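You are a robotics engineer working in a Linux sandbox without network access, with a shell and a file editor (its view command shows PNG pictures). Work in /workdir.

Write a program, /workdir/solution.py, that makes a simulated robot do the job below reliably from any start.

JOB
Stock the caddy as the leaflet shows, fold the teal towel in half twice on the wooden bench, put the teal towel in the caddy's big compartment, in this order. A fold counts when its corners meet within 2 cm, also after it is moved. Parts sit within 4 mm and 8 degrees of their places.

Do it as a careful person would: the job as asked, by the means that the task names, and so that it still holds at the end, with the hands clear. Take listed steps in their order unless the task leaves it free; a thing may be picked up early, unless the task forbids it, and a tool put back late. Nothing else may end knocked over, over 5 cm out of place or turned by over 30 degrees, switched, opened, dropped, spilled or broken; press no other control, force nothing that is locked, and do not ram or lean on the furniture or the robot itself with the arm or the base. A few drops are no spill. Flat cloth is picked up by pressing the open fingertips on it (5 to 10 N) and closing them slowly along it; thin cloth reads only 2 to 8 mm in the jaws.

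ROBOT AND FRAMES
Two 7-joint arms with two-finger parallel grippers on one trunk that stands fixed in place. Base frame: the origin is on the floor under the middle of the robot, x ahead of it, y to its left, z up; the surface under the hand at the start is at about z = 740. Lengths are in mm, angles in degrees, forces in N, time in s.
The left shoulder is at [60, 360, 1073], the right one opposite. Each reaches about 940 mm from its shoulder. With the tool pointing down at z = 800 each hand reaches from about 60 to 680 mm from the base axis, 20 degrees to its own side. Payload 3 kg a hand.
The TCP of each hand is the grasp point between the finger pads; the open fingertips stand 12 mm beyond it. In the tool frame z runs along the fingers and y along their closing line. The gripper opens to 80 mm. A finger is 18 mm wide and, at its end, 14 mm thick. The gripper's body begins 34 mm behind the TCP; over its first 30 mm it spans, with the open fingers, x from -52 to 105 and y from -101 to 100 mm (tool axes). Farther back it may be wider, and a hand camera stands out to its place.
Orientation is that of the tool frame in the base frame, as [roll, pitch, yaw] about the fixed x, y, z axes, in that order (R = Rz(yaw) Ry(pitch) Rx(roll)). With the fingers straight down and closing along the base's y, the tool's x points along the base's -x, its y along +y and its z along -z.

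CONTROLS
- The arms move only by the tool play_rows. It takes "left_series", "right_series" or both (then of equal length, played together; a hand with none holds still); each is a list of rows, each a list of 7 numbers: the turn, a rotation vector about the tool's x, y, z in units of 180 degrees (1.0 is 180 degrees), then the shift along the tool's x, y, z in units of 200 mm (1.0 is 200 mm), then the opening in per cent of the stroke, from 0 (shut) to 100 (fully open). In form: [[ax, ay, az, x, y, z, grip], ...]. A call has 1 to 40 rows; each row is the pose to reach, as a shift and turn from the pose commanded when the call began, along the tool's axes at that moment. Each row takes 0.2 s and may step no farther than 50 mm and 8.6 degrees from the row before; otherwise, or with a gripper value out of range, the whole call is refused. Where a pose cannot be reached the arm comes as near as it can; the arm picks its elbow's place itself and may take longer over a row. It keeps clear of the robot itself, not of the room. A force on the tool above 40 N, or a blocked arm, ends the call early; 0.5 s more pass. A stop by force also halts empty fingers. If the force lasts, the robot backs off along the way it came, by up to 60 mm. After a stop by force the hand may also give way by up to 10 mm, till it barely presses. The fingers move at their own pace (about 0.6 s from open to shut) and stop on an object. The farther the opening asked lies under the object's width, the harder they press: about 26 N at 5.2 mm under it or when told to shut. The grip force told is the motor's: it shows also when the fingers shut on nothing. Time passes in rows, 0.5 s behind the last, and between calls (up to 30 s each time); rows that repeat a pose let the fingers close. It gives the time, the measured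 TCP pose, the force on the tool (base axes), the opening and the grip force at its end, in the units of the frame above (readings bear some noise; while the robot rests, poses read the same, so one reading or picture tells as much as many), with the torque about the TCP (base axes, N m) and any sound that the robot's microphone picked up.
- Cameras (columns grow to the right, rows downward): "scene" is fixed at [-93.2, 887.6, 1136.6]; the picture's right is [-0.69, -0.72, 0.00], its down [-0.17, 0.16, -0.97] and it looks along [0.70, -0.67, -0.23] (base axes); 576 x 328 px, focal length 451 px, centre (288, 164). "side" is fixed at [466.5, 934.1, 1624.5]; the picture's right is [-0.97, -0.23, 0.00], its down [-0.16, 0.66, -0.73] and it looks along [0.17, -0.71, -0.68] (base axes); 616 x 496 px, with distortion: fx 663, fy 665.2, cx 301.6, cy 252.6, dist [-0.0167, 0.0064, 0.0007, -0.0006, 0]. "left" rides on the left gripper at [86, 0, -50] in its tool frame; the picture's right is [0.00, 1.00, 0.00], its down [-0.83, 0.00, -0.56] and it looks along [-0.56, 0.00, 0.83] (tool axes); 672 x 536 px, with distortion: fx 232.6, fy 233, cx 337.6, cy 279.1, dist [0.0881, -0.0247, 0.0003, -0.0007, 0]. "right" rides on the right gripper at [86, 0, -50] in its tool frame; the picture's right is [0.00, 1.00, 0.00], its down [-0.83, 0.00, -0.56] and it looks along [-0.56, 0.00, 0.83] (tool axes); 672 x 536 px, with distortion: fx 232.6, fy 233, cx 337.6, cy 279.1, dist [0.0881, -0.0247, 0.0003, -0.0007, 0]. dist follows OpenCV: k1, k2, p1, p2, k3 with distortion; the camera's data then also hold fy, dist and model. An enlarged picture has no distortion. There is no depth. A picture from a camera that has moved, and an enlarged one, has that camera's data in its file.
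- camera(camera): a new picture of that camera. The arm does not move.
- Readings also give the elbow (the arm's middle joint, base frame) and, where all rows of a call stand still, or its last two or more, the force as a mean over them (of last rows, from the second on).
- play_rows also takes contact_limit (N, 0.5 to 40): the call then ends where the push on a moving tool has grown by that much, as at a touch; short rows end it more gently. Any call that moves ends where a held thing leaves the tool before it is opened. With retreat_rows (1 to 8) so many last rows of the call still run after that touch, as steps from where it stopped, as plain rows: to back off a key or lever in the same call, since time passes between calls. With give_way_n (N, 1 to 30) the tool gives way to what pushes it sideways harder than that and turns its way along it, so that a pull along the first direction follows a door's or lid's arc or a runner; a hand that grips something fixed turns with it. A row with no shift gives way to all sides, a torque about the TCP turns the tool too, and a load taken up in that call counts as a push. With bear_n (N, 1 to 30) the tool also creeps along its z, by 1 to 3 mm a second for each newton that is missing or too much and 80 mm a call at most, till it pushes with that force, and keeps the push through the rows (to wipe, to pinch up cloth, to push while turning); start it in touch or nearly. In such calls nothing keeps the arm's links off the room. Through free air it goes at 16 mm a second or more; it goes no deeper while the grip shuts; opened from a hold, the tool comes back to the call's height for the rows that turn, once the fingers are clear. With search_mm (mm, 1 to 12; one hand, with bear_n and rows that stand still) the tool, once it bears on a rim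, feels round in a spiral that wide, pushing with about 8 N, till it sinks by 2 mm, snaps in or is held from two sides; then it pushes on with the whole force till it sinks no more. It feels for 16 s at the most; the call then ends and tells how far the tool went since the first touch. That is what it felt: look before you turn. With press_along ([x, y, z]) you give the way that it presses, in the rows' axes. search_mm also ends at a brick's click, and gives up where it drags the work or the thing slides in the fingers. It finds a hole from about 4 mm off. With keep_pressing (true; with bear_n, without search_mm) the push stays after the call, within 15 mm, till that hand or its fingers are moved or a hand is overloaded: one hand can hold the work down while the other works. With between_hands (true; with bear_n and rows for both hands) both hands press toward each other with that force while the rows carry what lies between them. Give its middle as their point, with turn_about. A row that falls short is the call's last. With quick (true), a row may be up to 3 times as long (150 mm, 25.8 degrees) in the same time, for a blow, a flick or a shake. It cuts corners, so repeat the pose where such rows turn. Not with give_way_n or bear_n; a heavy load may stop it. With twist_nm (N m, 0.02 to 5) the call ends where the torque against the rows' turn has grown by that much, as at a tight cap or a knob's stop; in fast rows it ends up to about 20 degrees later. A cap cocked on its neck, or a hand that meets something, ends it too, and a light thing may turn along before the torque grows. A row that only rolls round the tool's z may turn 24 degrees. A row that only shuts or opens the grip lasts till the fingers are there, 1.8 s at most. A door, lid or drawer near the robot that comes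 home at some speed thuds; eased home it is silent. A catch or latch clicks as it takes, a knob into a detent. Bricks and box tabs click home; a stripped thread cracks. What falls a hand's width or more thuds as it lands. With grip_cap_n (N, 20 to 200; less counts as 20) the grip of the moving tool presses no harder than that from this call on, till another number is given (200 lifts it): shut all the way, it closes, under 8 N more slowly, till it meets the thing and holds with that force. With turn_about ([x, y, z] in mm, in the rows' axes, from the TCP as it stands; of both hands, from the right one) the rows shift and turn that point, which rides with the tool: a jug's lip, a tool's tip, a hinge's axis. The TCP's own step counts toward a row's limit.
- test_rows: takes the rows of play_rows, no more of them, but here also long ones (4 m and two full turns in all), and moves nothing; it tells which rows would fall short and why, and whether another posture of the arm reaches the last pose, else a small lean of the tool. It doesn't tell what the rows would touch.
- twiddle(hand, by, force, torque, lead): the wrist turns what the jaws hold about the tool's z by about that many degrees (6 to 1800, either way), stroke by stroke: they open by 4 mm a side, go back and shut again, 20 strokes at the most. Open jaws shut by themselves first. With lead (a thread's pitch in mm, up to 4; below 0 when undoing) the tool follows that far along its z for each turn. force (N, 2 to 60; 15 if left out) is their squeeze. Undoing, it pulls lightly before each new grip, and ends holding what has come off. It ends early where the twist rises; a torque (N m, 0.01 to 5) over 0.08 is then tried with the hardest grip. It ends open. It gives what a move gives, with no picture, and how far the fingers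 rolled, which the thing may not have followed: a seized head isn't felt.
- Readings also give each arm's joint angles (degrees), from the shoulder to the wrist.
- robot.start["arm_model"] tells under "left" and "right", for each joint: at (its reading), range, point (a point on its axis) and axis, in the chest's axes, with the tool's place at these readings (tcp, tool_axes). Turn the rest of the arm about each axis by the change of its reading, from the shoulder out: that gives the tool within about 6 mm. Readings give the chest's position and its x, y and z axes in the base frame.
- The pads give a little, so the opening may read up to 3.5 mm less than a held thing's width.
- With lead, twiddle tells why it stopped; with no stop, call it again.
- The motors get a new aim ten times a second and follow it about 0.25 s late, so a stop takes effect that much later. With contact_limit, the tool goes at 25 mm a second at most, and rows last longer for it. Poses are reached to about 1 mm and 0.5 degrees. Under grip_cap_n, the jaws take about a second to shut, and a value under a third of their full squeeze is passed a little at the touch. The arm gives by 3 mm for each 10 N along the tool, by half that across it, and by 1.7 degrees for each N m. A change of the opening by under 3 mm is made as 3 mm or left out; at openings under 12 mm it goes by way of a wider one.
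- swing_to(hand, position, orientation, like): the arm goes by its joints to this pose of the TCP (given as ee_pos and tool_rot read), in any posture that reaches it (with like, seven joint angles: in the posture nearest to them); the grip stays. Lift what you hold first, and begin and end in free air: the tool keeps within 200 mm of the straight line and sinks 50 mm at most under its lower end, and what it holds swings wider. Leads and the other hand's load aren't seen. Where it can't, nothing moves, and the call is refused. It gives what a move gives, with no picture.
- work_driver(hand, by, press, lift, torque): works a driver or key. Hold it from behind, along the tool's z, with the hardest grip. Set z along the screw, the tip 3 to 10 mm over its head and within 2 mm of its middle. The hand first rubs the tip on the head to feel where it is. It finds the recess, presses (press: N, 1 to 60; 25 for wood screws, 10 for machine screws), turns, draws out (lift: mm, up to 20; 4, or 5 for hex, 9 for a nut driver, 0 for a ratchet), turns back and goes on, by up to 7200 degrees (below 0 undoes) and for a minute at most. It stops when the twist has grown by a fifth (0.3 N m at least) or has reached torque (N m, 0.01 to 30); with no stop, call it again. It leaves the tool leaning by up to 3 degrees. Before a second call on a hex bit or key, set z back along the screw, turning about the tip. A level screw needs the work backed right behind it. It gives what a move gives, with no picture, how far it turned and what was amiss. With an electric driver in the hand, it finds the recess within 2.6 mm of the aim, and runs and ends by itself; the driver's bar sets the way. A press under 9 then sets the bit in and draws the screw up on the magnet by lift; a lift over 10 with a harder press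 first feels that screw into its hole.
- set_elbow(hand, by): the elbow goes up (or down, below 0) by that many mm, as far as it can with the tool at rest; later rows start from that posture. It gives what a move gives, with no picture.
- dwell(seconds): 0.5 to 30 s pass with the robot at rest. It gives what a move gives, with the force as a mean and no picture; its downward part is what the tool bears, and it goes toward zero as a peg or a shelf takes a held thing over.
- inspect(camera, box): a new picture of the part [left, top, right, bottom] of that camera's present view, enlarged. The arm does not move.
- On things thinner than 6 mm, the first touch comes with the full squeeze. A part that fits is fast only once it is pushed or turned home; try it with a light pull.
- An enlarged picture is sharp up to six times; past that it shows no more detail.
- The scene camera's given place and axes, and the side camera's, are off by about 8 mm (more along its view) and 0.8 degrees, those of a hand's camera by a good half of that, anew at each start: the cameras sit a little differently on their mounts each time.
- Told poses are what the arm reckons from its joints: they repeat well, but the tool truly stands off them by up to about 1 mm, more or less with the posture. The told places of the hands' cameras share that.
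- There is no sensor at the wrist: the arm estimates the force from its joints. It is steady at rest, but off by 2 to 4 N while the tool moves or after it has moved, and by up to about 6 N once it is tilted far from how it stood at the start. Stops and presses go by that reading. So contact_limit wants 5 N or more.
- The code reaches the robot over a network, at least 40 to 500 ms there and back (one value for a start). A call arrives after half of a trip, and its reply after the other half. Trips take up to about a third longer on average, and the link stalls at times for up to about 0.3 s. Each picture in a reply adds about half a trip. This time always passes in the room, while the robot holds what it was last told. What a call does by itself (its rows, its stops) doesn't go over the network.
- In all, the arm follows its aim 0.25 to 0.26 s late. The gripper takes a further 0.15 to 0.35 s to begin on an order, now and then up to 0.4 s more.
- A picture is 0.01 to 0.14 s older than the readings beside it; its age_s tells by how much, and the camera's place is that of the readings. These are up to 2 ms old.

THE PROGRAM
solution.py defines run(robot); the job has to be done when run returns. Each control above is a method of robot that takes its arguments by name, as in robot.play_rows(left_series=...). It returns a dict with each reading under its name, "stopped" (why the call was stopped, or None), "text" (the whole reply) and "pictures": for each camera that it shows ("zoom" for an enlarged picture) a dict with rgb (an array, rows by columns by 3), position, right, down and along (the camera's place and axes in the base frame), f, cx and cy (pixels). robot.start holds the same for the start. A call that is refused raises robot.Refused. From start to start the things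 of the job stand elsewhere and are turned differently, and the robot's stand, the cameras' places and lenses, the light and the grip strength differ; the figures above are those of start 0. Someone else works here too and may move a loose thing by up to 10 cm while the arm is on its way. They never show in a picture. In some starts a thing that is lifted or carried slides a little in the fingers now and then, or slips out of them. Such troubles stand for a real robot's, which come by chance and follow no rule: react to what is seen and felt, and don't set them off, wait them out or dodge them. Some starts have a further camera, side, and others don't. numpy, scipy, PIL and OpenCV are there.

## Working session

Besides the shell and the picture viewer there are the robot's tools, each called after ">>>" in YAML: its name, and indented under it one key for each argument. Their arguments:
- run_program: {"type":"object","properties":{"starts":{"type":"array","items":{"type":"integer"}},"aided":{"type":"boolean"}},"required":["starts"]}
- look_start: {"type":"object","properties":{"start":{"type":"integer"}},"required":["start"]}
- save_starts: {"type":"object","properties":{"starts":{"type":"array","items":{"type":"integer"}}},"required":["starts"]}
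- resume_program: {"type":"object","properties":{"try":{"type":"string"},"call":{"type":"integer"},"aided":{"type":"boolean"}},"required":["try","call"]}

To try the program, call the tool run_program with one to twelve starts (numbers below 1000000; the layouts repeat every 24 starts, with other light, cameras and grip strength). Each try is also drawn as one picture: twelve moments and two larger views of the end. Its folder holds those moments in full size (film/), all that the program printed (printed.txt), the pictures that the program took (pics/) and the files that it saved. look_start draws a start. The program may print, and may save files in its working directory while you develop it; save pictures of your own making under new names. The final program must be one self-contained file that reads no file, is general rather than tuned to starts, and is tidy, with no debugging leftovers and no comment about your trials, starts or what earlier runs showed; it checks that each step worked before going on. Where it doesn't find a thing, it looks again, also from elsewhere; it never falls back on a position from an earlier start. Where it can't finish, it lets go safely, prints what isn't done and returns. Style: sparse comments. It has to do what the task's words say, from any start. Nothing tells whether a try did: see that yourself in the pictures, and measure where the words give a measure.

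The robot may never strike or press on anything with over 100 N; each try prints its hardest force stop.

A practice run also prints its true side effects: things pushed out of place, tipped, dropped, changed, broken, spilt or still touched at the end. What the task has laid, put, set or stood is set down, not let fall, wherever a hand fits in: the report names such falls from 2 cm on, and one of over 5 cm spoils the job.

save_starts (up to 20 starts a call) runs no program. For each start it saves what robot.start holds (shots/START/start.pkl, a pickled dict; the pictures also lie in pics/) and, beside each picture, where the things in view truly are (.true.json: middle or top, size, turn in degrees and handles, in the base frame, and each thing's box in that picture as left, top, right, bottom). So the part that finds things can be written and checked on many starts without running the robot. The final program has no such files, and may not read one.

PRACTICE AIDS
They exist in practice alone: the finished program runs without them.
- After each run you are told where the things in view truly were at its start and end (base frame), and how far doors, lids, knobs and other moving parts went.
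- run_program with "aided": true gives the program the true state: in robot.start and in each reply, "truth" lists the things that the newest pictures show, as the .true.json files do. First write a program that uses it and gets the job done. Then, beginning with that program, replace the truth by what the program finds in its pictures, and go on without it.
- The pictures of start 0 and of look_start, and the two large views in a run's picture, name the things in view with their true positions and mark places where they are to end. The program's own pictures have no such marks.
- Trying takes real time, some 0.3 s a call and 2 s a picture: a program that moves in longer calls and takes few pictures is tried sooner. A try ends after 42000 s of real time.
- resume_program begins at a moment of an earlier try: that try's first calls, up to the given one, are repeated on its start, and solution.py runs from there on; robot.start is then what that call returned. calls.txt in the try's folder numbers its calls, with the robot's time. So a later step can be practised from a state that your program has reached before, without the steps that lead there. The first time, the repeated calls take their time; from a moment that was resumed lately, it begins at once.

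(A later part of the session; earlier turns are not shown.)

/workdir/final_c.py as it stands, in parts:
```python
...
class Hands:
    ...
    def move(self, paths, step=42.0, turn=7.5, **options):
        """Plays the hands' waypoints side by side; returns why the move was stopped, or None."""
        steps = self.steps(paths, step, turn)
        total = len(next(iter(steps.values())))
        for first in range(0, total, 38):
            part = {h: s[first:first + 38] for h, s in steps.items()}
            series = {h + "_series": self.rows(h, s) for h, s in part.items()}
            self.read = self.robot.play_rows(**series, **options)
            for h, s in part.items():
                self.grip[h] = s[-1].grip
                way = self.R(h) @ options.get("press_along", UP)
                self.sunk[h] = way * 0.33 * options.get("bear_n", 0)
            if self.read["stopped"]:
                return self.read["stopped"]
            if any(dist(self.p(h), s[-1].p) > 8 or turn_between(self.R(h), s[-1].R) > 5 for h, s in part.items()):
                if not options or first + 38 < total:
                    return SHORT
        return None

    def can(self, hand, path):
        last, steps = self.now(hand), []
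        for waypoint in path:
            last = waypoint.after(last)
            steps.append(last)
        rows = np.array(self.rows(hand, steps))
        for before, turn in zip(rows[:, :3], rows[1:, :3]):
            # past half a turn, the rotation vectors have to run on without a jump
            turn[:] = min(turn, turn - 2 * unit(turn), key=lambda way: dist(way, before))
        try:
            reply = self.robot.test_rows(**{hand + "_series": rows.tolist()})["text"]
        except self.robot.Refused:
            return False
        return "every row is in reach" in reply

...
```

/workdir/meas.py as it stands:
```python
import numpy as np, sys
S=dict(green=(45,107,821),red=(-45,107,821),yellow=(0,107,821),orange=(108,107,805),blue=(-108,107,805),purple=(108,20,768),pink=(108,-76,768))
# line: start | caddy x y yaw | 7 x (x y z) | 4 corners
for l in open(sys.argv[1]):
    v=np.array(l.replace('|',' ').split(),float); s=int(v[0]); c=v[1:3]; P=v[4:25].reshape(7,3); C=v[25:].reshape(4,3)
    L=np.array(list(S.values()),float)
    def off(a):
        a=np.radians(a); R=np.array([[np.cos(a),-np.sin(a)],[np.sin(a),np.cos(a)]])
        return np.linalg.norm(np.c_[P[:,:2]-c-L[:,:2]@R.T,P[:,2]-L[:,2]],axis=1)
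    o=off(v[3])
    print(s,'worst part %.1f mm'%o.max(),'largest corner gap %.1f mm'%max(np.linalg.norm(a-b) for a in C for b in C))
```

View /workdir/runs/090_start1061/film.png

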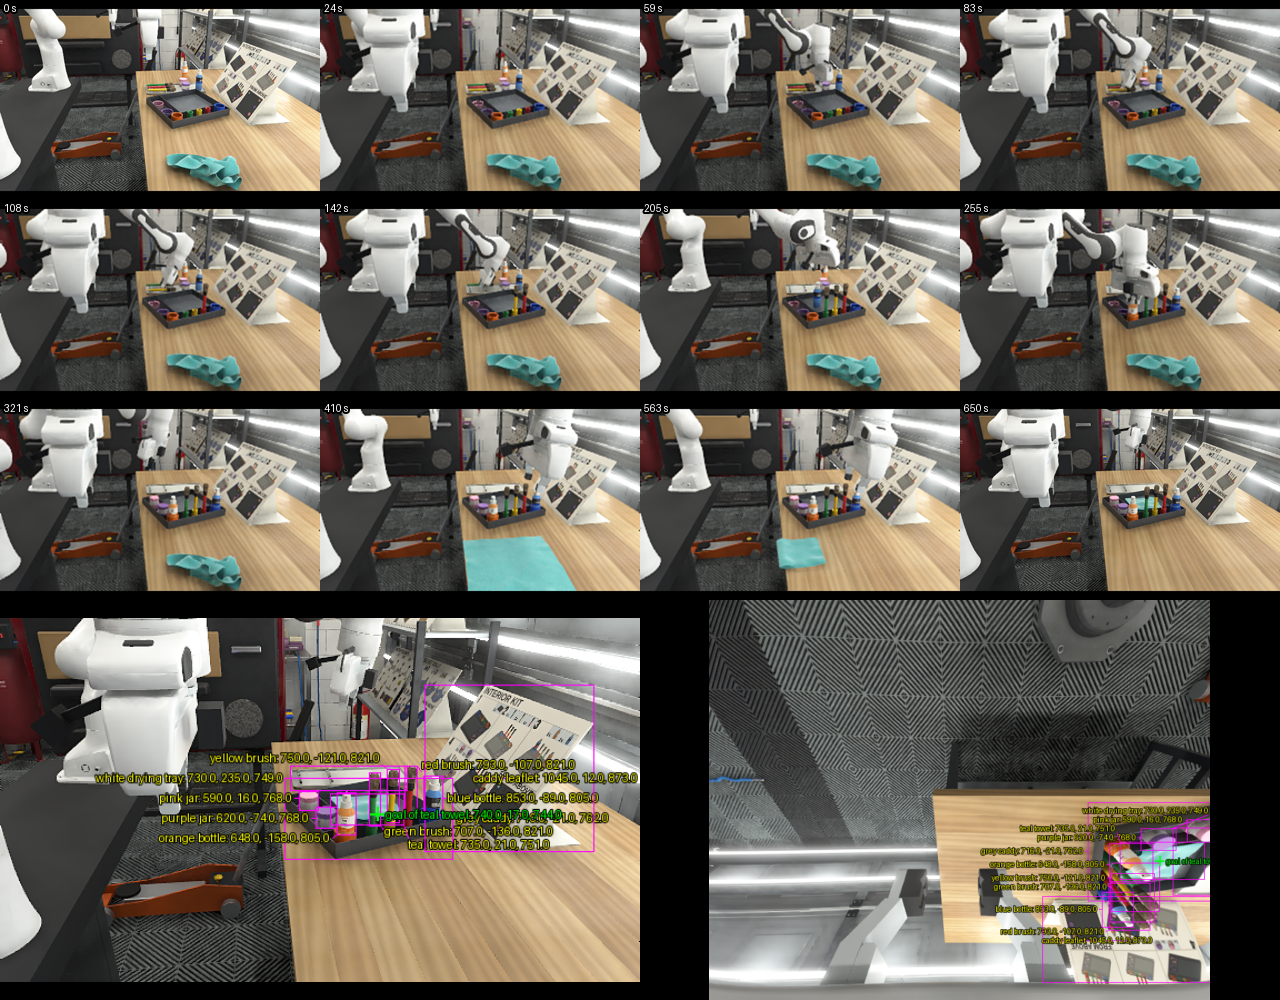

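>>> run_program:
  starts: [1068,1069,1070,1071,1072,1073,1074,1075,1076,1077,1078,1079]

```text
start 1068: the program ran to its end; ended at 689 s after 417 calls; force stops 0; side effects: none; picture: runs/091_start1068/film.png
truly, at the start (base frame, mm): grey caddy middle [728.0, 109.0, 762.0], turned -178.0 degrees; green brush middle [652.0, 425.0, 758.0], turned -90.0 degrees; red brush middle [652.0, 385.0, 758.0], turned -90.0 degrees; yellow brush middle [652.0, 345.0, 758.0], turned -90.0 degrees; orange bottle middle [881.0, 508.0, 801.0], turned 46.0 degrees; blue bottle middle [858.0, 351.0, 805.0], turned -90.0 degrees; purple jar middle [784.0, 349.0, 768.0], turned -90.0 degrees; pink jar middle [784.0, 421.0, 768.0], turned -90.0 degrees; teal towel middle [719.0, -330.0, 763.0], its own corners [[733.0, -319.0, 741.0], [799.0, -386.0, 741.0], [743.0, -368.0, 787.0], [608.0, -233.0, 741.0]], 31% lying open; wooden bench top [930.0, 150.0, 740.0], turned -90.0 degrees; caddy's big compartment top [762.0, 138.0, 744.0], turned -178.0 degrees; white drying tray middle [730.0, 385.0, 749.0], turned -90.0 degrees
truly, at the end (base frame, mm): grey caddy middle [693.0, 110.0, 762.0], turned -177.0 degrees; green brush middle [653.0, 1.0, 821.0], turned 175.0 degrees; red brush middle [743.0, 5.0, 821.0], turned 174.0 degrees; yellow brush middle [698.0, 3.0, 821.0], turned -165.0 degrees; orange bottle middle [591.0, -2.0, 805.0], turned -7.0 degrees; blue bottle middle [805.0, 8.0, 805.0], turned -101.0 degrees; purple jar middle [586.0, 84.0, 768.0], turned -81.0 degrees; pink jar middle [717.0, 80.0, 766.0], turned 85.0 degrees; teal towel middle [719.0, -330.0, 763.0], its own corners [[733.0, -319.0, 741.0], [799.0, -386.0, 741.0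], [743.0, -368.0, 787.0], [608.0, -233.0, 741.0]], 31% lying open; wooden bench top [930.0, 150.0, 740.0], turned -90.0 degrees; caddy's big compartment top [727.0, 139.0, 744.0], turned -177.0 degrees; caddy leaflet middle [1033.0, 139.0, 873.0], turned -97.0 degrees; white drying tray middle [730.0, 387.0, 749.0], turned -90.0 degrees
Not done: the caddy is not stocked; the towel does not lie folded in the big compartment (the pink jar is not in its socket).

start 1069: the program ran to its end; ended at 573 s after 274 calls; force stops 0; side effects: none; picture: runs/091_start1069/film.png
truly, at the start (base frame, mm): grey caddy middle [702.0, 123.0, 762.0], turned -78.0 degrees; green brush middle [652.0, 425.0, 758.0], turned -90.0 degrees; red brush middle [652.0, 385.0, 758.0], turned -90.0 degrees; yellow brush middle [652.0, 345.0, 758.0], turned -90.0 degrees; orange bottle middle [853.0, 526.0, 801.0], turned 115.0 degrees; blue bottle middle [858.0, 351.0, 805.0], turned -90.0 degrees; purple jar middle [784.0, 349.0, 768.0], turned -90.0 degrees; pink jar middle [784.0, 421.0, 768.0], turned -90.0 degrees; teal towel middle [670.0, -253.0, 761.0], its own corners [[688.0, -242.0, 741.0], [750.0, -300.0, 741.0], [687.0, -294.0, 800.0], [565.0, -172.0, 741.0]], 29% lying open; wooden bench top [930.0, 150.0, 740.0], turned -90.0 degrees; caddy's big compartment top [668.0, 151.0, 744.0], turned -78.0 degrees
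truly, at the end (base frame, mm): grey caddy middle [702.0, 124.0, 762.0], turned -78.0 degrees; green brush middle [817.0, 102.0, 821.0], turned -136.0 degrees; red brush middle [797.0, 190.0, 821.0], turned -85.0 degrees; yellow brush middle [807.0, 146.0, 821.0], turned -123.0 degrees; orange bottle middle [830.0, 40.0, 805.0], turned 72.0 degrees; blue bottle middle [783.0, 252.0, 805.0], turned -97.0 degrees; purple jar middle [745.0, 21.0, 768.0], turned -43.0 degrees; pink jar middle [650.0, 2.0, 768.0], turned -108.0 degrees; teal towel middle [665.0, 142.0, 748.0], its own corners [[582.0, 197.0, 751.0], [584.0, 195.0, 746.0], [580.0, 187.0, 745.0], [585.0, 191.0, 752.0]], 27% lying open; wooden bench top [930.0, 150.0, 740.0], turned -90.0 degrees; caddy's big compartment top [667.0, 152.0, 744.0], turned -78.0 degrees; white drying tray middle [730.0, 384.0, 749.0], turned -90.0 degrees; caddy leaflet middle [1044.0, 278.0, 873.0], turned -97.0 degrees
Done: the caddy is stocked, and the towel lies folded in its big compartment.

start 1070: the program ran to its end; ended at 557 s after 308 calls; force stops 0; side effects: none; picture: runs/091_start1070/film.png
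truly, at the start (base frame, mm): grey caddy middle [720.0, 16.0, 762.0], turned -79.0 degrees; green brush middle [652.0, 325.0, 758.0], turned -90.0 degrees; red brush middle [652.0, 285.0, 758.0], turned -90.0 degrees; yellow brush middle [652.0, 245.0, 758.0], turned -90.0 degrees; orange bottle middle [887.0, 391.0, 801.0], turned 49.0 degrees; blue bottle middle [858.0, 251.0, 805.0], turned -90.0 degrees; purple jar middle [784.0, 249.0, 768.0], turned -90.0 degrees; pink jar middle [784.0, 321.0, 768.0], turned -90.0 degrees; teal towel middle [744.0, -402.0, 759.0], its own corners [[762.0, -409.0, 741.0], [774.0, -503.0, 741.0], [735.0, -454.0, 781.0], [688.0, -275.0, 741.0]], 31% lying open; wooden bench top [930.0, 50.0, 740.0], turned -90.0 degrees; caddy's big compartment top [686.0, 45.0, 744.0], turned -79.0 degrees
truly, at the end (base frame, mm): grey caddy middle [715.0, 18.0, 762.0], turned -78.0 degrees; green brush middle [829.0, -4.0, 821.0], turned -124.0 degrees; red brush middle [811.0, 84.0, 821.0], turned -93.0 degrees; yellow brush middle [819.0, 40.0, 821.0], turned -130.0 degrees; orange bottle middle [842.0, -66.0, 805.0], turned -57.0 degrees; blue bottle middle [798.0, 147.0, 805.0], turned -108.0 degrees; purple jar middle [757.0, -83.0, 768.0], turned -65.0 degrees; pink jar middle [663.0, -102.0, 768.0], turned -106.0 degrees; teal towel middle [681.0, 51.0, 748.0], its own corners [[762.0, -8.0, 749.0], [763.0, -4.0, 746.0], [765.0, 2.0, 745.0], [762.0, -2.0, 754.0]], 27% lying open; wooden bench top [930.0, 50.0, 740.0], turned -90.0 degrees; caddy's big compartment top [680.0, 47.0, 744.0], turned -78.0 degrees; white drying tray middle [731.0, 283.0, 749.0], turned -89.0 degrees; caddy leaflet middle [1061.0, -2.0, 873.0],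 turned -81.0 degrees
Done: the caddy is stocked, and the towel lies folded in its big compartment.

start 1071: the program ran to its end; ended at 498 s after 286 calls; force stops 0; side effects: none; picture: runs/091_start1071/film.png
truly, at the start (base frame, mm): grey caddy middle [738.0, -65.0, 762.0], turned 142.0 degrees; green brush middle [652.0, 275.0, 758.0], turned -90.0 degrees; red brush middle [652.0, 235.0, 758.0], turned -90.0 degrees; yellow brush middle [652.0, 195.0, 758.0], turned -90.0 degrees; orange bottle middle [932.0, 357.0, 801.0], turned -46.0 degrees; blue bottle middle [858.0, 201.0, 805.0], turned -90.0 degrees; purple jar middle [784.0, 199.0, 768.0], turned -90.0 degrees; pink jar middle [784.0, 271.0, 768.0], turned -90.0 degrees; teal towel middle [680.0, -484.0, 761.0], its own corners [[697.0, -478.0, 742.0], [758.0, -556.0, 741.0], [713.0, -519.0, 796.0], [566.0, -396.0, 741.0]], 30% lying open; wooden bench top [930.0, 0.0, 740.0], turned -90.0 degrees; caddy's big compartment top [782.0, -65.0, 744.0], turned 142.0 degrees; white drying tray middle [730.0, 235.0, 749.0], turned -90.0 degrees
truly, at the end (base frame, mm): grey caddy middle [737.0, -65.0, 762.0], turned 141.0 degrees; green brush middle [636.0, -120.0, 821.0], turned 140.0 degrees; red brush middle [706.0, -176.0, 821.0], turned 176.0 degrees; yellow brush middle [670.0, -148.0, 821.0], turned 158.0 degrees; orange bottle middle [586.0, -82.0, 805.0], turned -149.0 degrees; blue bottle middle [755.0, -216.0, 805.0], turned 119.0 degrees; purple jar middle [640.0, -13.0, 768.0], turned -112.0 degrees; pink jar middle [700.0, 62.0, 768.0], turned -71.0 degrees; teal towel middle [773.0, -54.0, 749.0], its own corners [[868.0, -36.0, 745.0], [871.0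, -35.0, 752.0], [871.0, -42.0, 748.0], [866.0, -41.0, 747.0]], 27% lying open; wooden bench top [930.0, 0.0, 740.0], turned -90.0 degrees; caddy's big compartment top [782.0, -65.0, 744.0], turned 141.0 degrees; white drying tray middle [730.0, 235.0, 749.0], turned -90.0 degrees; caddy leaflet middle [1070.0, -1.0, 873.0], turned -94.0 degrees
Done: the caddy is stocked, and the towel lies folded in its big compartment.

start 1072: the program ran to its end; ended at 681 s after 340 calls; force stops 0; side effects: none; picture: runs/091_start1072/film.png
truly, at the start (base frame, mm): grey caddy middle [730.0, -27.0, 762.0], turned 8.0 degrees; green brush middle [652.0, 325.0, 758.0], turned -90.0 degrees; red brush middle [652.0, 285.0, 758.0], turned -90.0 degrees; yellow brush middle [652.0, 245.0, 758.0], turned -90.0 degrees; orange bottle middle [858.0, 319.0, 805.0], turned -90.0 degrees; blue bottle middle [845.0, 202.0, 801.0], turned -33.0 degrees; purple jar middle [784.0, 249.0, 768.0], turned -90.0 degrees; pink jar middle [784.0, 321.0, 768.0], turned -90.0 degrees; teal towel middle [712.0, -384.0, 760.0], its own corners [[727.0, -360.0, 741.0], [802.0, -414.0, 754.0], [753.0, -421.0, 765.0], [597.0, -332.0, 741.0]], 31% lying open; wooden bench top [930.0, 50.0, 740.0], turned -90.0 degrees; caddy's big compartment top [699.0, -59.0, 744.0], turned 8.0 degrees; white drying tray middle [730.0, 285.0, 749.0], turned -90.0 degrees
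truly, at the end (base frame, mm): grey caddy middle [730.0, -27.0, 762.0], turned 8.0 degrees; green brush middle [760.0, 86.0, 821.0], turned -147.0 degrees; red brush middle [670.0, 73.0, 821.0], turned -142.0 degrees; yellow brush middle [715.0, 80.0, 821.0], turned -140.0 degrees; orange bottle middle [822.0, 95.0, 805.0], turned -86.0 degrees; blue bottle middle [610.0, 65.0, 805.0], turned -41.0 degrees; purple jar middle [834.0, 8.0, 768.0], turned -20.0 degrees; pink jar middle [847.0, -87.0, 768.0], turned -19.0 degrees; teal towel middle [692.0, -59.0, 748.0], its own corners [[753.0, 18.0, 749.0], [756.0, 17.0, 747.0], [752.0, 19.0, 747.0], [749.0, 18.0, 745.0]], 27% lying open; wooden bench top [930.0, 50.0, 740.0], turned -90.0 degrees; caddy's big compartment top [699.0, -59.0, 744.0], turned 8.0 degrees; white drying tray middle [730.0, 285.0, 749.0], turned -90.0 degrees; caddy leaflet middle [1033.0, -7.0, 873.0], turned -84.0 degrees
Done: the caddy is stocked, and the towel lies folded in its big compartment.

start 1073: the program ran to its end; ended at 494 s after 285 calls; force stops 0; side effects: none; picture: runs/091_start1073/film.png
truly, at the start (base frame, mm): grey caddy middle [741.0, -44.0, 762.0], turned -121.0 degrees; green brush middle [652.0, 275.0, 758.0], turned -90.0 degrees; red brush middle [652.0, 235.0, 758.0], turned -90.0 degrees; yellow brush middle [652.0, 195.0, 758.0], turned -90.0 degrees; orange bottle middle [864.0, 347.0, 801.0], turned -133.0 degrees; blue bottle middle [858.0, 201.0, 805.0], turned -90.0 degrees; purple jar middle [784.0, 199.0, 768.0], turned -90.0 degrees; pink jar middle [784.0, 271.0, 768.0], turned -90.0 degrees; teal towel middle [769.0, -411.0, 761.0], its own corners [[787.0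, -422.0, 741.0], [771.0, -494.0, 742.0], [802.0, -441.0, 789.0], [708.0, -292.0, 741.0]], 26% lying open; wooden bench top [930.0, 0.0, 740.0], turned -90.0 degrees; caddy's big compartment top [736.0, 0.0, 744.0], turned -121.0 degrees; white drying tray middle [730.0, 235.0, 749.0], turned -90.0 degrees
truly, at the end (base frame, mm): grey caddy middle [723.0, -43.0, 762.0], turned -121.0 degrees; green brush middle [792.0, -136.0, 821.0], turned -124.0 degrees; red brush middle [838.0, -60.0, 821.0], turned -135.0 degrees; yellow brush middle [815.0, -98.0, 821.0], turned -119.0 degrees; orange bottle middle [760.0, -191.0, 805.0], turned -89.0 degrees; blue bottle middle [870.0, -5.0, 805.0], turned -153.0 degrees; purple jar middle [686.0, -146.0, 768.0], turned -89.0 degrees; pink jar middle [602.0, -96.0, 768.0], turned -140.0 degrees; teal towel middle [706.0, -9.0, 748.0], its own corners [[675.0, 84.0, 745.0], [682.0, 86.0, 751.0], [685.0, 89.0, 749.0], [684.0, 84.0, 747.0]], 28% lying open; wooden bench top [930.0, 0.0, 740.0], turned -90.0 degrees; caddy's big compartment top [717.0, 1.0, 744.0], turned -121.0 degrees; white drying tray middle [730.0, 234.0, 749.0], turned -90.0 degrees; caddy leaflet middle [1056.0, 29.0, 873.0], turned -87.0 degrees
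Done: the caddy is stocked, and the towel lies folded in its big compartment.

start 1074: the program ran to its end; ended at 657 s after 365 calls; force stops 0; side effects: none; picture: runs/091_start1074/film.png
truly, at the start (base frame, mm): grey caddy middle [738.0, -57.0, 762.0], turned 124.0 degrees; green brush middle [652.0, 275.0, 758.0], turned -90.0 degrees; red brush middle [652.0, 235.0, 758.0], turned -90.0 degrees; yellow brush middle [652.0, 195.0, 758.0], turned -90.0 degrees; orange bottle middle [839.0, 383.0, 801.0], turned 124.0 degrees; blue bottle middle [858.0, 201.0, 805.0], turned -90.0 degrees; purple jar middle [784.0, 199.0, 768.0], turned -90.0 degrees; pink jar middle [784.0, 271.0, 768.0], turned -90.0 degrees; teal towel middle [714.0, -494.0, 761.0], its own corners [[724.0, -475.0, 741.0], [807.0, -534.0, 741.0], [747.0, -526.0, 787.0], [582.0, -445.0, 741.0]], 31% lying open; wooden bench top [930.0, 0.0, 740.0], turned -90.0 degrees; caddy's big compartment top [780.0, -70.0, 744.0], turned 124.0 degrees; white drying tray middle [730.0, 235.0, 749.0], turned -90.0 degrees
truly, at the end (base frame, mm): grey caddy middle [738.0, -55.0, 762.0], turned 124.0 degrees; green brush middle [624.0, -77.0, 821.0], turned -94.0 degrees; red brush middle [675.0, -151.0, 821.0], turned 159.0 degrees; yellow brush middle [648.0, -113.0, 821.0], turned -111.0 degrees; orange bottle middle [590.0, -24.0, 805.0], turned 158.0 degrees; blue bottle middle [709.0, -205.0, 805.0], turned 23.0 degrees; purple jar middle [660.0, 23.0, 768.0], turned -126.0 degrees; pink jar middle [741.0, 78.0, 768.0], turned -87.0 degrees; teal towel middle [779.0, -59.0, 749.0], its own corners [[877.0, -75.0, 750.0], [875.0, -70.0, 746.0], [876.0,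 -68.0, 745.0], [875.0, -67.0, 750.0]], 28% lying open; wooden bench top [930.0, 0.0, 740.0], turned -90.0 degrees; caddy's big compartment top [781.0, -68.0, 744.0], turned 124.0 degrees; white drying tray middle [730.0, 234.0, 749.0], turned -90.0 degrees; caddy leaflet middle [1075.0, 64.0, 873.0], turned -98.0 degrees
Done: the caddy is stocked, and the towel lies folded in its big compartment.

start 1075: the program ran to its end; ended at 710 s after 357 calls; force stops 0; side effects: none; picture: runs/091_start1075/film.png
truly, at the start (base frame, mm): grey caddy middle [731.0, 67.0, 762.0], turned -169.0 degrees; green brush middle [652.0, 375.0, 758.0], turned -90.0 degrees; red brush middle [652.0, 335.0, 758.0], turned -90.0 degrees; yellow brush middle [652.0, 295.0, 758.0], turned -90.0 degrees; orange bottle middle [858.0, 369.0, 805.0], turned -90.0 degrees; blue bottle middle [861.0, 312.0, 805.0], turned -123.0 degrees; purple jar middle [784.0, 299.0, 768.0], turned -90.0 degrees; pink jar middle [784.0, 371.0, 768.0], turned -90.0 degrees; teal towel middle [672.0, -261.0, 761.0], its own corners [[682.0, -239.0, 741.0], [733.0, -328.0, 741.0], [714.0, -280.0, 787.0], [559.0, -172.0, 741.0]], 28% lying open; wooden bench top [930.0, 100.0, 740.0], turned -90.0 degrees; caddy's big compartment top [760.0, 101.0, 744.0], turned -169.0 degrees; white drying tray middle [730.0, 335.0, 749.0], turned -90.0 degrees
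truly, at the end (base frame, mm): grey caddy middle [697.0, 68.0, 762.0], turned -168.0 degrees; green brush middle [674.0, -46.0, 821.0], turned -163.0 degrees; red brush middle [762.0, -28.0, 821.0], turned 176.0 degrees; yellow brush middle [718.0, -37.0, 821.0], turned -70.0 degrees; orange bottle middle [612.0, -59.0, 805.0], turned -70.0 degrees; blue bottle middle [824.0, -15.0, 805.0], turned 122.0 degrees; purple jar middle [596.0, 27.0, 768.0], turned -63.0 degrees; pink jar middle [575.0, 120.0, 768.0], turned -38.0 degrees; teal towel middle [715.0, 102.0, 748.0], its own corners [[767.0, 187.0, 754.0], [772.0, 184.0, 753.0], [772.0, 183.0, 746.0], [766.0, 183.0, 745.0]], 27% lying open; wooden bench top [930.0, 100.0, 740.0], turned -90.0 degrees; caddy's big compartment top [725.0, 102.0, 744.0], turned -168.0 degrees; white drying tray middle [730.0, 335.0, 749.0], turned -90.0 degrees; caddy leaflet middle [1045.0, 128.0, 873.0], turned -81.0 degrees
Done: the caddy is stocked, and the towel lies folded in its big compartment.

start 1076: the program ran to its end; ended at 518 s after 272 calls; force stops 0; side effects: none; picture: runs/091_start1076/film.png
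truly, at the start (base frame, mm): grey caddy middle [748.0, 154.0, 762.0], turned -124.0 degrees; green brush middle [652.0, 475.0, 758.0], turned -90.0 degrees; red brush middle [652.0, 435.0, 758.0], turned -90.0 degrees; yellow brush middle [652.0, 395.0, 758.0], turned -90.0 degrees; orange bottle middle [855.0, 454.0, 805.0], turned -99.0 degrees; blue bottle middle [858.0, 401.0, 805.0], turned -90.0 degrees; purple jar middle [784.0, 399.0, 768.0], turned -90.0 degrees; pink jar middle [784.0, 471.0, 768.0], turned -90.0 degrees; teal towel middle [675.0, -214.0, 759.0], its own corners [[693.0, -212.0, 741.0], [728.0, -285.0, 741.0], [655.0, -281.0, 775.0], [610.0, -79.0, 741.0]], 32% lying open; wooden bench top [930.0, 200.0, 740.0], turned -90.0 degrees; caddy's big compartment top [744.0, 199.0, 744.0], turned -124.0 degrees; white drying tray middle [730.0, 435.0, 749.0], turned -90.0 degrees
truly, at the end (base frame, mm): grey caddy middle [746.0, 154.0, 762.0], turned -124.0 degrees; green brush middle [810.0, 58.0, 821.0], turned -130.0 degrees; red brush middle [860.0, 133.0, 821.0], turned -99.0 degrees; yellow brush middle [836.0, 95.0, 821.0], turned -118.0 degrees; orange bottle middle [776.0, 4.0, 805.0], turned -78.0 degrees; blue bottle middle [894.0, 185.0, 805.0], turned 164.0 degrees; purple jar middle [704.0, 54.0, 768.0], turned -101.0 degrees; pink jar middle [623.0, 107.0, 768.0], turned -150.0 degrees; teal towel middle [734.0, 194.0, 748.0], its own corners [[709.0, 287.0, 745.0], [709.0, 290.0, 750.0], [713.0, 292.0, 749.0], [714.0, 286.0, 746.0]], 27% lying open; wooden bench top [930.0, 200.0, 740.0], turned -90.0 degrees; caddy's big compartment top [742.0, 199.0, 744.0], turned -124.0 degrees; white drying tray middle [730.0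, 435.0, 749.0], turned -90.0 degrees; caddy leaflet middle [1063.0, 181.0, 873.0], turned -90.0 degrees
Done: the caddy is stocked, and the towel lies folded in its big compartment.

start 1077: the program ran to its end; ended at 592 s after 332 calls; force stops 0; side effects: none; picture: runs/091_start1077/film.png
truly, at the start (base frame, mm): grey caddy middle [729.0, -1.0, 762.0], turned -165.0 degrees; green brush middle [652.0, 325.0, 758.0], turned -90.0 degrees; red brush middle [652.0, 285.0, 758.0], turned -90.0 degrees; yellow brush middle [652.0, 245.0, 758.0], turned -90.0 degrees; orange bottle middle [902.0, 416.0, 801.0], turned 96.0 degrees; blue bottle middle [858.0, 251.0, 805.0], turned -90.0 degrees; purple jar middle [784.0, 249.0, 768.0], turned -90.0 degrees; pink jar middle [784.0, 321.0, 768.0], turned -90.0 degrees; teal towel middle [712.0, -405.0, 761.0], its own corners [[725.0, -366.0, 741.0], [786.0, -460.0, 741.0], [722.0, -458.0, 788.0], [601.0, -316.0, 741.0]], 31% lying open; wooden bench top [930.0, 50.0, 740.0], turned -90.0 degrees; caddy's big compartment top [756.0, 36.0, 744.0], turned -165.0 degrees
truly, at the end (base frame, mm): grey caddy middle [707.0, 4.0, 762.0], turned -165.0 degrees; green brush middle [693.0, -110.0, 821.0], turned -164.0 degrees; red brush middle [779.0, -86.0, 821.0], turned -128.0 degrees; yellow brush middle [736.0, -99.0, 821.0], turned -144.0 degrees; orange bottle middle [632.0, -129.0, 805.0], turned 51.0 degrees; blue bottle middle [840.0, -71.0, 805.0], turned -117.0 degrees; purple jar middle [609.0, -43.0, 768.0], turned -72.0 degrees; pink jar middle [583.0, 49.0, 768.0], turned 179.0 degrees; teal towel middle [724.0, 42.0, 748.0], its own corners [[776.0, 128.0, 746.0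], [767.0, 128.0, 745.0], [772.0, 128.0, 749.0], [777.0, 126.0, 748.0]], 27% lying open; wooden bench top [930.0, 50.0, 740.0], turned -90.0 degrees; caddy's big compartment top [734.0, 40.0, 744.0], turned -165.0 degrees; white drying tray middle [730.0, 287.0, 749.0], turned -91.0 degrees; caddy leaflet middle [1039.0, 21.0, 873.0], turned -89.0 degrees
Done: the caddy is stocked, and the towel lies folded in its big compartment.

start 1078: the program ran to its end; ended at 551 s after 308 calls; force stops 0; side effects: none; picture: runs/091_start1078/film.png
truly, at the start (base frame, mm): grey caddy middle [702.0, 162.0, 762.0], turned -80.0 degrees; green brush middle [652.0, 475.0, 758.0], turned -90.0 degrees; red brush middle [652.0, 435.0, 758.0], turned -90.0 degrees; yellow brush middle [652.0, 395.0, 758.0], turned -90.0 degrees; orange bottle middle [825.0, 577.0, 801.0], turned 90.0 degrees; blue bottle middle [858.0, 401.0, 805.0], turned -90.0 degrees; purple jar middle [784.0, 399.0, 768.0], turned -90.0 degrees; pink jar middle [784.0, 471.0, 768.0], turned -90.0 degrees; teal towel middle [669.0, -221.0, 759.0], its own corners [[694.0, -191.0, 741.0], [755.0, -284.0, 741.0], [635.0, -312.0, 767.0], [578.0, -134.0, 741.0]], 35% lying open; wooden bench top [930.0, 200.0, 740.0], turned -90.0 degrees; caddy's big compartment top [668.0, 192.0, 744.0], turned -80.0 degrees
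truly, at the end (base frame, mm): grey caddy middle [702.0, 162.0, 762.0], turned -80.0 degrees; green brush middle [814.0, 136.0, 821.0], turned -124.0 degrees; red brush middle [799.0, 225.0, 821.0], turned -82.0 degrees; yellow brush middle [807.0, 181.0, 821.0], turned -124.0 degrees; orange bottle middle [825.0, 74.0, 805.0], turned 35.0 degrees; blue bottle middle [789.0, 288.0, 805.0], turned -108.0 degrees; purple jar middle [740.0, 60.0, 768.0], turned -54.0 degrees; pink jar middle [645.0, 42.0, 768.0], turned -110.0 degrees; teal towel middle [665.0, 202.0, 748.0], its own corners [[746.0, 143.0, 748.0], [749.0, 152.0, 748.0], [754.0, 159.0, 745.0], [742.0, 148.0, 750.0]], 28% lying open; wooden bench top [930.0, 200.0, 740.0], turned -90.0 degrees; caddy's big compartment top [668.0, 192.0, 744.0], turned -80.0 degrees; white drying tray middle [730.0, 435.0, 749.0], turned -90.0 degrees; caddy leaflet middle [1060.0, 193.0, 873.0], turned -84.0 degrees
Done: the caddy is stocked, and the towel lies folded in its big compartment.

start 1079: the program ran to its end; ended at 515 s after 293 calls; force stops 0; side effects: none; picture: runs/091_start1079/film.png
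truly, at the start (base frame, mm): grey caddy middle [761.0, -15.0, 762.0], turned 80.0 degrees; green brush middle [652.0, 325.0, 758.0], turned -90.0 degrees; red brush middle [652.0, 285.0, 758.0], turned -90.0 degrees; yellow brush middle [652.0, 245.0, 758.0], turned -90.0 degrees; orange bottle middle [858.0, 319.0, 805.0], turned -90.0 degrees; blue bottle middle [858.0, 251.0, 805.0], turned -90.0 degrees; purple jar middle [784.0, 249.0, 768.0], turned -90.0 degrees; pink jar middle [784.0, 321.0, 768.0], turned -90.0 degrees; teal towel middle [675.0, -389.0, 760.0], its own corners [[693.0, -357.0, 744.0], [747.0, -450.0, 741.0], [688.0, -429.0, 793.0], [582.0, -299.0, 741.0]], 30% lying open; wooden bench top [930.0, 50.0, 740.0], turned -90.0 degrees; caddy's big compartment top [783.0, -55.0, 744.0], turned 80.0 degrees; white drying tray middle [730.0, 285.0, 749.0], turned -90.0 degrees
truly, at the end (base frame, mm): grey caddy middle [761.0, -15.0, 762.0], turned 80.0 degrees; green brush middle [664.0, 48.0, 821.0], turned -136.0 degrees; red brush middle [648.0, -41.0, 821.0], turned -151.0 degrees; yellow brush middle [656.0, 2.0, 821.0], turned -174.0 degrees; orange bottle middle [674.0, 110.0, 805.0], turned -116.0 degrees; blue bottle middle [638.0, -103.0, 805.0], turned -44.0 degrees; purple jar middle [760.0, 94.0, 768.0], turned 177.0 degrees; pink jar middle [855.0, 77.0, 768.0], turned -52.0 degrees; teal towel middle [786.0, -45.0, 748.0], its own corners [[858.0, -112.0, 747.0], [855.0, -108.0, 745.0], [865.0, -105.0, 749.0], [863.0, -109.0, 749.0]], 27% lying open; wooden bench top [930.0, 50.0, 740.0], turned -90.0 degrees; caddy's big compartment top [783.0, -55.0, 744.0], turned 80.0 degrees; caddy leaflet middle [1045.0, 58.0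, 873.0], turned -91.0 degrees; white drying tray middle [730.0, 284.0, 749.0], turned -90.0 degrees
Done: the caddy is stocked, and the towel lies folded in its big compartment.
```

```bash
cd /workdir; cat > m091.txt <<'E'
1069|702 124 -78|817 102 821 797 190 821 807 146 821 830 40 805 783 252 805 745 21 768 650 2 768|582 197 751 584 195 746 580 187 745 585 191 752
1070|715 18 -78|829 -4 821 811 84 821 819 40 821 842 -66 805 798 147 805 757 -83 768 663 -102 768|762 -8 749 763 -4 746 765 2 745 762 -2 754
1071|737 -65 141|636 -120 821 706 -176 821 670 -148 821 586 -82 805 755 -216 805 640 -13 768 700 62 768|868 -36 745 871 -35 752 871 -42 748 866 -41 747
1072|730 -27 8|760 86 821 670 73 821 715 80 821 822 95 805 610 65 805 834 8 768 847 -87 768|753 18 749 756 17 747 752 19 747 749 18 745
1073|723 -43 -121|792 -136 821 838 -60 821 815 -98 821 760 -191 805 870 -5 805 686 -146 768 602 -96 768|675 84 745 682 86 751 685 89 749 684 84 747
1074|738 -55 124|624 -77 821 675 -151 821 648 -113 821 590 -24 805 709 -205 805 660 23 768 741 78 768|877 -75 750 875 -70 746 876 -68 745 875 -67 750
1075|697 68 -168|674 -46 821 762 -28 821 718 -37 821 612 -59 805 824 -15 805 596 27 768 575 120 768|767 187 754 772 184 753 772 183 746 766 183 745
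1076|746 154 -124|810 58 821 860 133 821 836 95 821 776 4 805 894 185 805 704 54 768 623 107 768|709 287 745 709 290 750 713 292 749 714 286 746
1077|707 4 -165|693 -110 821 779 -86 821 736 -99 821 632 -129 805 840 -71 805 609 -43 768 583 49 768|776 128 746 767 128 745 772 128 749 777 126 748
1078|702 162 -80|814 136 821 799 225 821 807 181 821 825 74 805 789 288 805 740 60 768 645 42 768|746 143 748 749 152 748 754 159 745 742 148 750
1079|761 -15 80|664 48 821 648 -41 821 656 2 821 674 110 805 638 -103 805 760 94 768 855 77 768|858 -112 747 855 -108 745 865 -105 749 863 -109 749
E
python3 meas.py m091.txt; ls runs/091_start1068/pics | wc -l;  ls runs/091_start1068/pics | tail -70 | tr '\n' ' '; echo; awk '{print $1,$2,$4}' runs/091_start1068/calls.txt | tail -230 | awk '{ if ($3==p) {n++} else { if (p!="") printf "%s:%s(%ss)x%d  ", f, p, t, n; p=$3; n=1; f=$1; t=$2 } } END {printf "%s:%s x%d\n", f,p,n}' | sed 's/play_rows/p/g; s/test_rows/t/g; s/camera/C/g'
```

```text
1069 worst part 1.8 mm largest corner gap 11.8 mm
1070 worst part 1.4 mm largest corner gap 11.2 mm
1071 worst part 1.8 mm largest corner gap 9.3 mm
1072 worst part 2.1 mm largest corner gap 7.3 mm
1073 worst part 1.5 mm largest corner gap 11.9 mm
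1074 worst part 2.2 mm largest corner gap 8.7 mm
1075 worst part 1.6 mm largest corner gap 10.2 mm
1076 worst part 1.9 mm largest corner gap 7.5 mm
1077 worst part 2.3 mm largest corner gap 10.6 mm
1078 worst part 1.2 mm largest corner gap 18.1 mm
1079 worst part 1.6 mm largest corner gap 11.2 mm
272
365_left.json 365_left.png 367_left.json 367_left.png 369_left.json 369_left.png 371_left.json 371_left.png 383_left.json 383_left.png 388_left.json 388_left.png 391_left.json 391_left.png 393_left.json 393_left.png 395_left.json 395_left.png 397_left.json 397_left.png 399_left.json 399_left.png 404_left.json 404_left.png 408_left.json 408_left.png 412_left.json 412_left.png 415_left.json 415_left.png 417_left.json 417_left.png 419_left.json 419_left.png 421_left.json 421_left.png 423_left.json 423_left.png 426_left.json 426_left.png 428_left.json 428_left.png 430_left.json 430_left.png 432_left.json 432_left.png 437_left.json 437_left.png 440_left.json 440_left.png 443_left.json 443_left.png 445_left.json 445_left.png 447_left.json 447_left.png 449_left.json 449_left.png 454_left.json 454_left.png 457_left.json 457_left.png 460_left.json 460_left.png 462_left.json 462_left.png 464_left.json 464_left.png 466_left.json 466_left.png 
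188:C(303.5s)x1  189:t(306.8s)x10  199:p(311.3s)x1  200:C(311.4s)x1  201:p(312.5s)x3  204:C(316.0s)x1  205:t(316.3s)x1  206:p(321.8s)x1  207:C(321.9s)x1  208:p(324.1s)x6  214:C(335.1s)x1  215:p(337.6s)x1  216:C(337.6s)x1  217:p(340.1s)x1  218:C(340.2s)x1  219:p(344.9s)x1  220:C(344.9s)x1  221:t(348.9s)x2  223:p(353.7s)x1  224:C(353.8s)x1  225:p(354.9s)x3  228:C(358.4s)x1  229:t(358.8s)x1  230:p(365.2s)x1  231:C(365.3s)x1  232:p(369.5s)x1  233:C(369.6s)x1  234:t(370.4s)x1  235:p(373.2s)x1  236:C(373.3s)x1  237:p(377.2s)x1  238:C(377.3s)x1  239:t(378.1s)x1  240:p(380.9s)x1  241:C(381.0s)x1  242:p(382.8s)x3  245:C(385.9s)x1  246:p(389.6s)x1  247:C(389.7s)x1  248:t(390.4s)x1  249:p(393.3s)x1  250:C(393.4s)x1  251:p(397.0s)x1  252:C(397.1s)x1  253:t(397.9s)x1  254:p(400.6s)x1  255:C(400.7s)x1  256:p(402.6s)x3  259:C(405.7s)x1  260:p(407.5s)x3  263:C(410.6s)x1  264:p(412.5s)x2  266:C(414.3s)x1  267:p(416.6s)x4  271:C(421.5s)x1  272:p(424.4s)x1  273:C(424.5s)x1  274:p(429.5s)x1  275:C(429.6s)x1  276:p(432.7s)x1  277:C(432.8s)x1  278:p(435.8s)x2  280:C(437.5s)x1  281:p(440.2s)x1  282:C(440.3s)x1  283:p(442.8s)x1  284:C(442.8s)x1  285:p(445.3s)x1  286:C(445.4s)x1  287:p(449.8s)x1  288:C(449.9s)x1  289:t(453.9s)x2  291:p(461.2s)x1  292:C(461.3s)x1  293:p(462.6s)x3  296:C(466.1s)x1  297:t(466.8s)x1  298:p(471.0s)x1  299:C(471.1s)x1  300:t(472.3s)x1  301:p(475.4s)x3  304:C(478.3s)x1  305:p(480.3s)x4  309:C(484.6s)x1  310:p(487.5s)x1  311:C(487.6s)x1  312:p(492.8s)x1  313:C(492.9s)x1  314:p(496.1s)x1  315:C(496.2s)x1  316:p(499.2s)x2  318:C(500.9s)x1  319:p(503.6s)x1  320:C(503.7s)x1  321:p(506.2s)x1  322:C(506.3s)x1  323:p(508.7s)x1  324:C(508.9s)x1  325:p(513.4s)x1  326:C(513.5s)x1  327:t(520.1s)x10  337:p(528.3s)x1  338:C(528.4s)x1  339:p(530.1s)x1  340:swing_to(535.9s)x1  341:p(539.5s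)x1  342:C(539.6s)x1  343:p(542.8s)x2  345:C(544.4s)x1  346:p(546.9s)x1  347:C(547.0s)x1  348:p(549.6s)x1  349:C(549.6s)x1  350:p(552.1s)x1  351:C(552.2s)x1  352:p(556.6s)x1  353:C(556.7s)x1  354:t(560.7s)x2  356:p(568.2s)x1  357:C(568.3s)x1  358:p(569.4s)x3  361:C(572.9s)x1  362:t(573.9s)x1  363:p(576.0s)x2  365:C(577.9s)x1  366:p(580.9s)x2  368:C(583.0s)x1  369:p(585.5s)x1  370:C(585.5s)x1  371:p(588.1s)x1  372:C(588.2s)x1  373:p(590.6s)x1  374:C(590.7s)x1  375:p(595.2s)x1  376:C(595.3s)x1  377:p(606.1s)x1  378:C(606.2s)x1  379:p(608.6s)x1  380:C(608.7s)x1  381:p(611.2s)x1  382:C(611.3s)x1  383:p(615.8s)x1  384:C(615.8s)x1  385:p(623.2s)x1  386:swing_to(627.1s)x2  388:p(632.0s)x1  389:C(632.1s)x1  390:p(635.1s)x2  392:C(636.4s)x1  393:p(640.3s)x1  394:C(640.4s)x1  395:p(643.6s)x1  396:C(643.6s)x1  397:p(646.1s)x1  398:C(646.2s)x1  399:p(650.6s)x1  400:C(650.7s)x1  401:p(657.8s)x1  402:swing_to(661.5s)x2  404:p(665.9s)x1  405:C(666.0s)x1  406:p(669.7s)x2  408:C(671.7s)x1  409:p(675.1s)x1  410:C(675.2s)x1  411:p(677.7s)x1  412:C(677.8s)x1  413:p(680.3s)x1  414:C(680.4s)x1  415:p(684.8s)x1  416:C(684.9s)x1  417:p x1
```

View /workdir/runs/091_start1068/film.png

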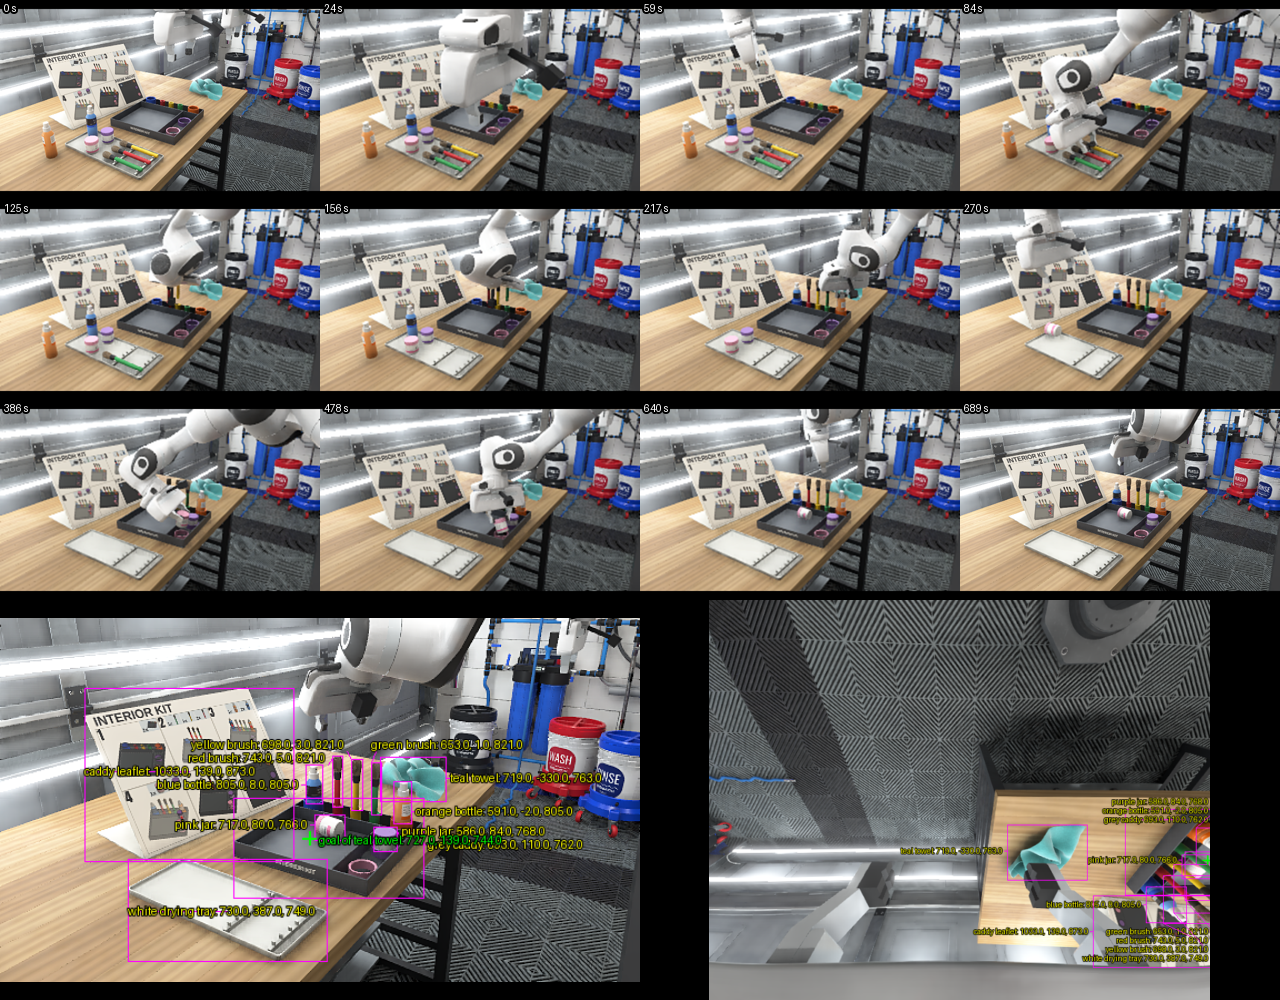

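```bash
cd /workdir; cat mont.py; ls runs/091_start1068/pics/*.png | sed 's/.*\///' | tr '\n' ' ' | cut -c1-2200; echo; awk '$4=="camera"{printf "%s:%s ",$1,$2}' runs/091_start1068/calls.txt
```

```text
import cv2,numpy as np,sys,glob,os
# mont.py out cols width files...
out,cols,w=sys.argv[1],int(sys.argv[2]),int(sys.argv[3])
fs=sys.argv[4:]
ims=[]
h=None
for f in fs:
    im=cv2.imread(f)
    if h is None: h=int(w*im.shape[0]/im.shape[1])
    s=min(w/im.shape[1],h/im.shape[0])
    im=cv2.resize(im,None,fx=s,fy=s,interpolation=cv2.INTER_AREA if s<1 else cv2.INTER_CUBIC)[:h,:w]
    c=np.zeros((h,w,3),np.uint8); c[:im.shape[0],:im.shape[1]]=im
    cv2.putText(c,os.path.basename(f)[:-4],(4,16),0,0.55,(0,0,255),2); ims.append(c)
while len(ims)%cols: ims.append(np.zeros_like(ims[0]))
cv2.imwrite(out,np.vstack([np.hstack(ims[i:i+cols]) for i in range(0,len(ims),cols)]))
000_left.png 000_right.png 000_scene.png 000_side.png 002_left.png 006_right.png 009_right.png 011_right.png 014_right.png 018_left.png 021_left.png 023_left.png 026_left.png 030_right.png 036_left.png 039_left.png 043_left.png 047_left.png 056_left.png 060_left.png 065_left.png 070_left.png 073_left.png 080_left.png 084_left.png 089_left.png 093_left.png 096_left.png 102_left.png 107_left.png 112_left.png 116_left.png 119_left.png 125_left.png 130_left.png 134_left.png 138_left.png 141_left.png 147_left.png 151_left.png 155_left.png 159_left.png 163_left.png 168_left.png 173_left.png 177_left.png 180_left.png 184_left.png 189_left.png 194_left.png 198_left.png 202_left.png 206_left.png 208_left.png 210_left.png 212_left.png 214_left.png 217_left.png 219_left.png 221_left.png 223_left.png 236_left.png 240_left.png 243_left.png 251_left.png 253_left.png 255_left.png 258_left.png 262_left.png 266_left.png 270_left.png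 272_left.png 275_left.png 277_left.png 280_left.png 285_left.png 287_left.png 290_left.png 292_left.png 295_left.png 299_left.png 304_left.png 307_left.png 312_left.png 314_left.png 317_left.png 319_left.png 322_left.png 324_left.png 326_left.png 328_left.png 330_left.png 335_left.png 339_left.png 342_left.png 348_left.png 353_left.png 355_left.png 357_left.png 359_left.png 362_left.png 365_left.png 367_left.png 369_left.png 371_left.png 383_left.png 388_left.png 391_left.png 393_left.png 395_left.png 397_left.png 399_left.png 404_left.png 408_left.png 412_left.png 415_left.png 417_left.png 419_left.png 421_left.png 423_left.png 426_left.png 428_left.png 430_left.png 432_left.png 437_left.png 440_left.png 443_left.png 445_left.png 447_left.png 449_left.png 454_left.png 457_left.png 460_left.png 462_left.png 464_left.png 466_left.png 

2:2.2 5:9.6 7:12.1 9:14.6 11:17.3 14:27.9 16:30.4 18:32.9 20:35.9 23:44.2 27:52.6 30:56.1 33:60.5 36:66.0 43:78.4 47:82.5 51:88.3 54:95.6 57:99.9 62:108.9 66:112.8 70:118.4 73:125.4 76:129.9 81:138.7 85:143.3 89:149.0 92:156.3 95:160.9 100:170.1 104:175.1 108:179.9 111:185.2 114:190.0 119:196.2 123:201.6 127:206.2 130:212.8 133:217.6 138:224.7 142:229.6 146:234.9 149:240.3 152:243.8 157:250.8 161:255.6 165:260.1 169:265.2 172:270.4 174:273.0 176:275.6 178:278.2 180:282.7 182:293.8 184:296.3 186:298.9 188:303.5 200:311.4 204:316.0 207:321.9 214:335.1 216:337.6 218:340.2 220:344.9 224:353.8 228:358.4 231:365.3 233:369.6 236:373.3 238:377.3 241:381.0 245:385.9 247:389.7 250:393.4 252:397.1 255:400.7 259:405.7 263:410.6 266:414.3 271:421.5 273:424.5 275:429.6 277:432.8 280:437.5 282:440.3 284:442.8 286:445.4 288:449.9 292:461.3 296:466.1 299:471.1 304:478.3 309:484.6 311:487.6 313:492.9 315:496.2 318:500.9 320:503.7 322:506.3 324:508.9 326:513.5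 338:528.4 342:539.6 345:544.4 347:547.0 349:549.6 351:552.2 353:556.7 357:568.3 361:572.9 365:577.9 368:583.0 370:585.5 372:588.2 374:590.7 376:595.3 378:606.2 380:608.7 382:611.3 384:615.8 389:632.1 392:636.4 394:640.4 396:643.6 398:646.2 400:650.7 405:666.0 408:671.7 410:675.2 412:677.8 414:680.4 416:684.9 
```

```bash
cd /workdir/runs/091_start1068/pics; python3 /workdir/mont.py /workdir/m1.png 5 330 198_left.png 202_left.png 206_left.png 208_left.png 212_left.png 219_left.png 236_left.png 240_left.png 243_left.png 251_left.png 253_left.png 262_left.png 266_left.png 270_left.png 272_left.png 275_left.png 277_left.png 280_left.png 285_left.png 287_left.png; python3 /workdir/mont.py /workdir/m2.png 5 330 290_left.png 292_left.png 295_left.png 299_left.png 304_left.png 307_left.png 312_left.png 322_left.png 326_left.png 335_left.png 339_left.png 342_left.png 348_left.png 353_left.png 365_left.png 383_left.png 393_left.png 404_left.png 408_left.png 412_left.png
```

```text
(no output)
```

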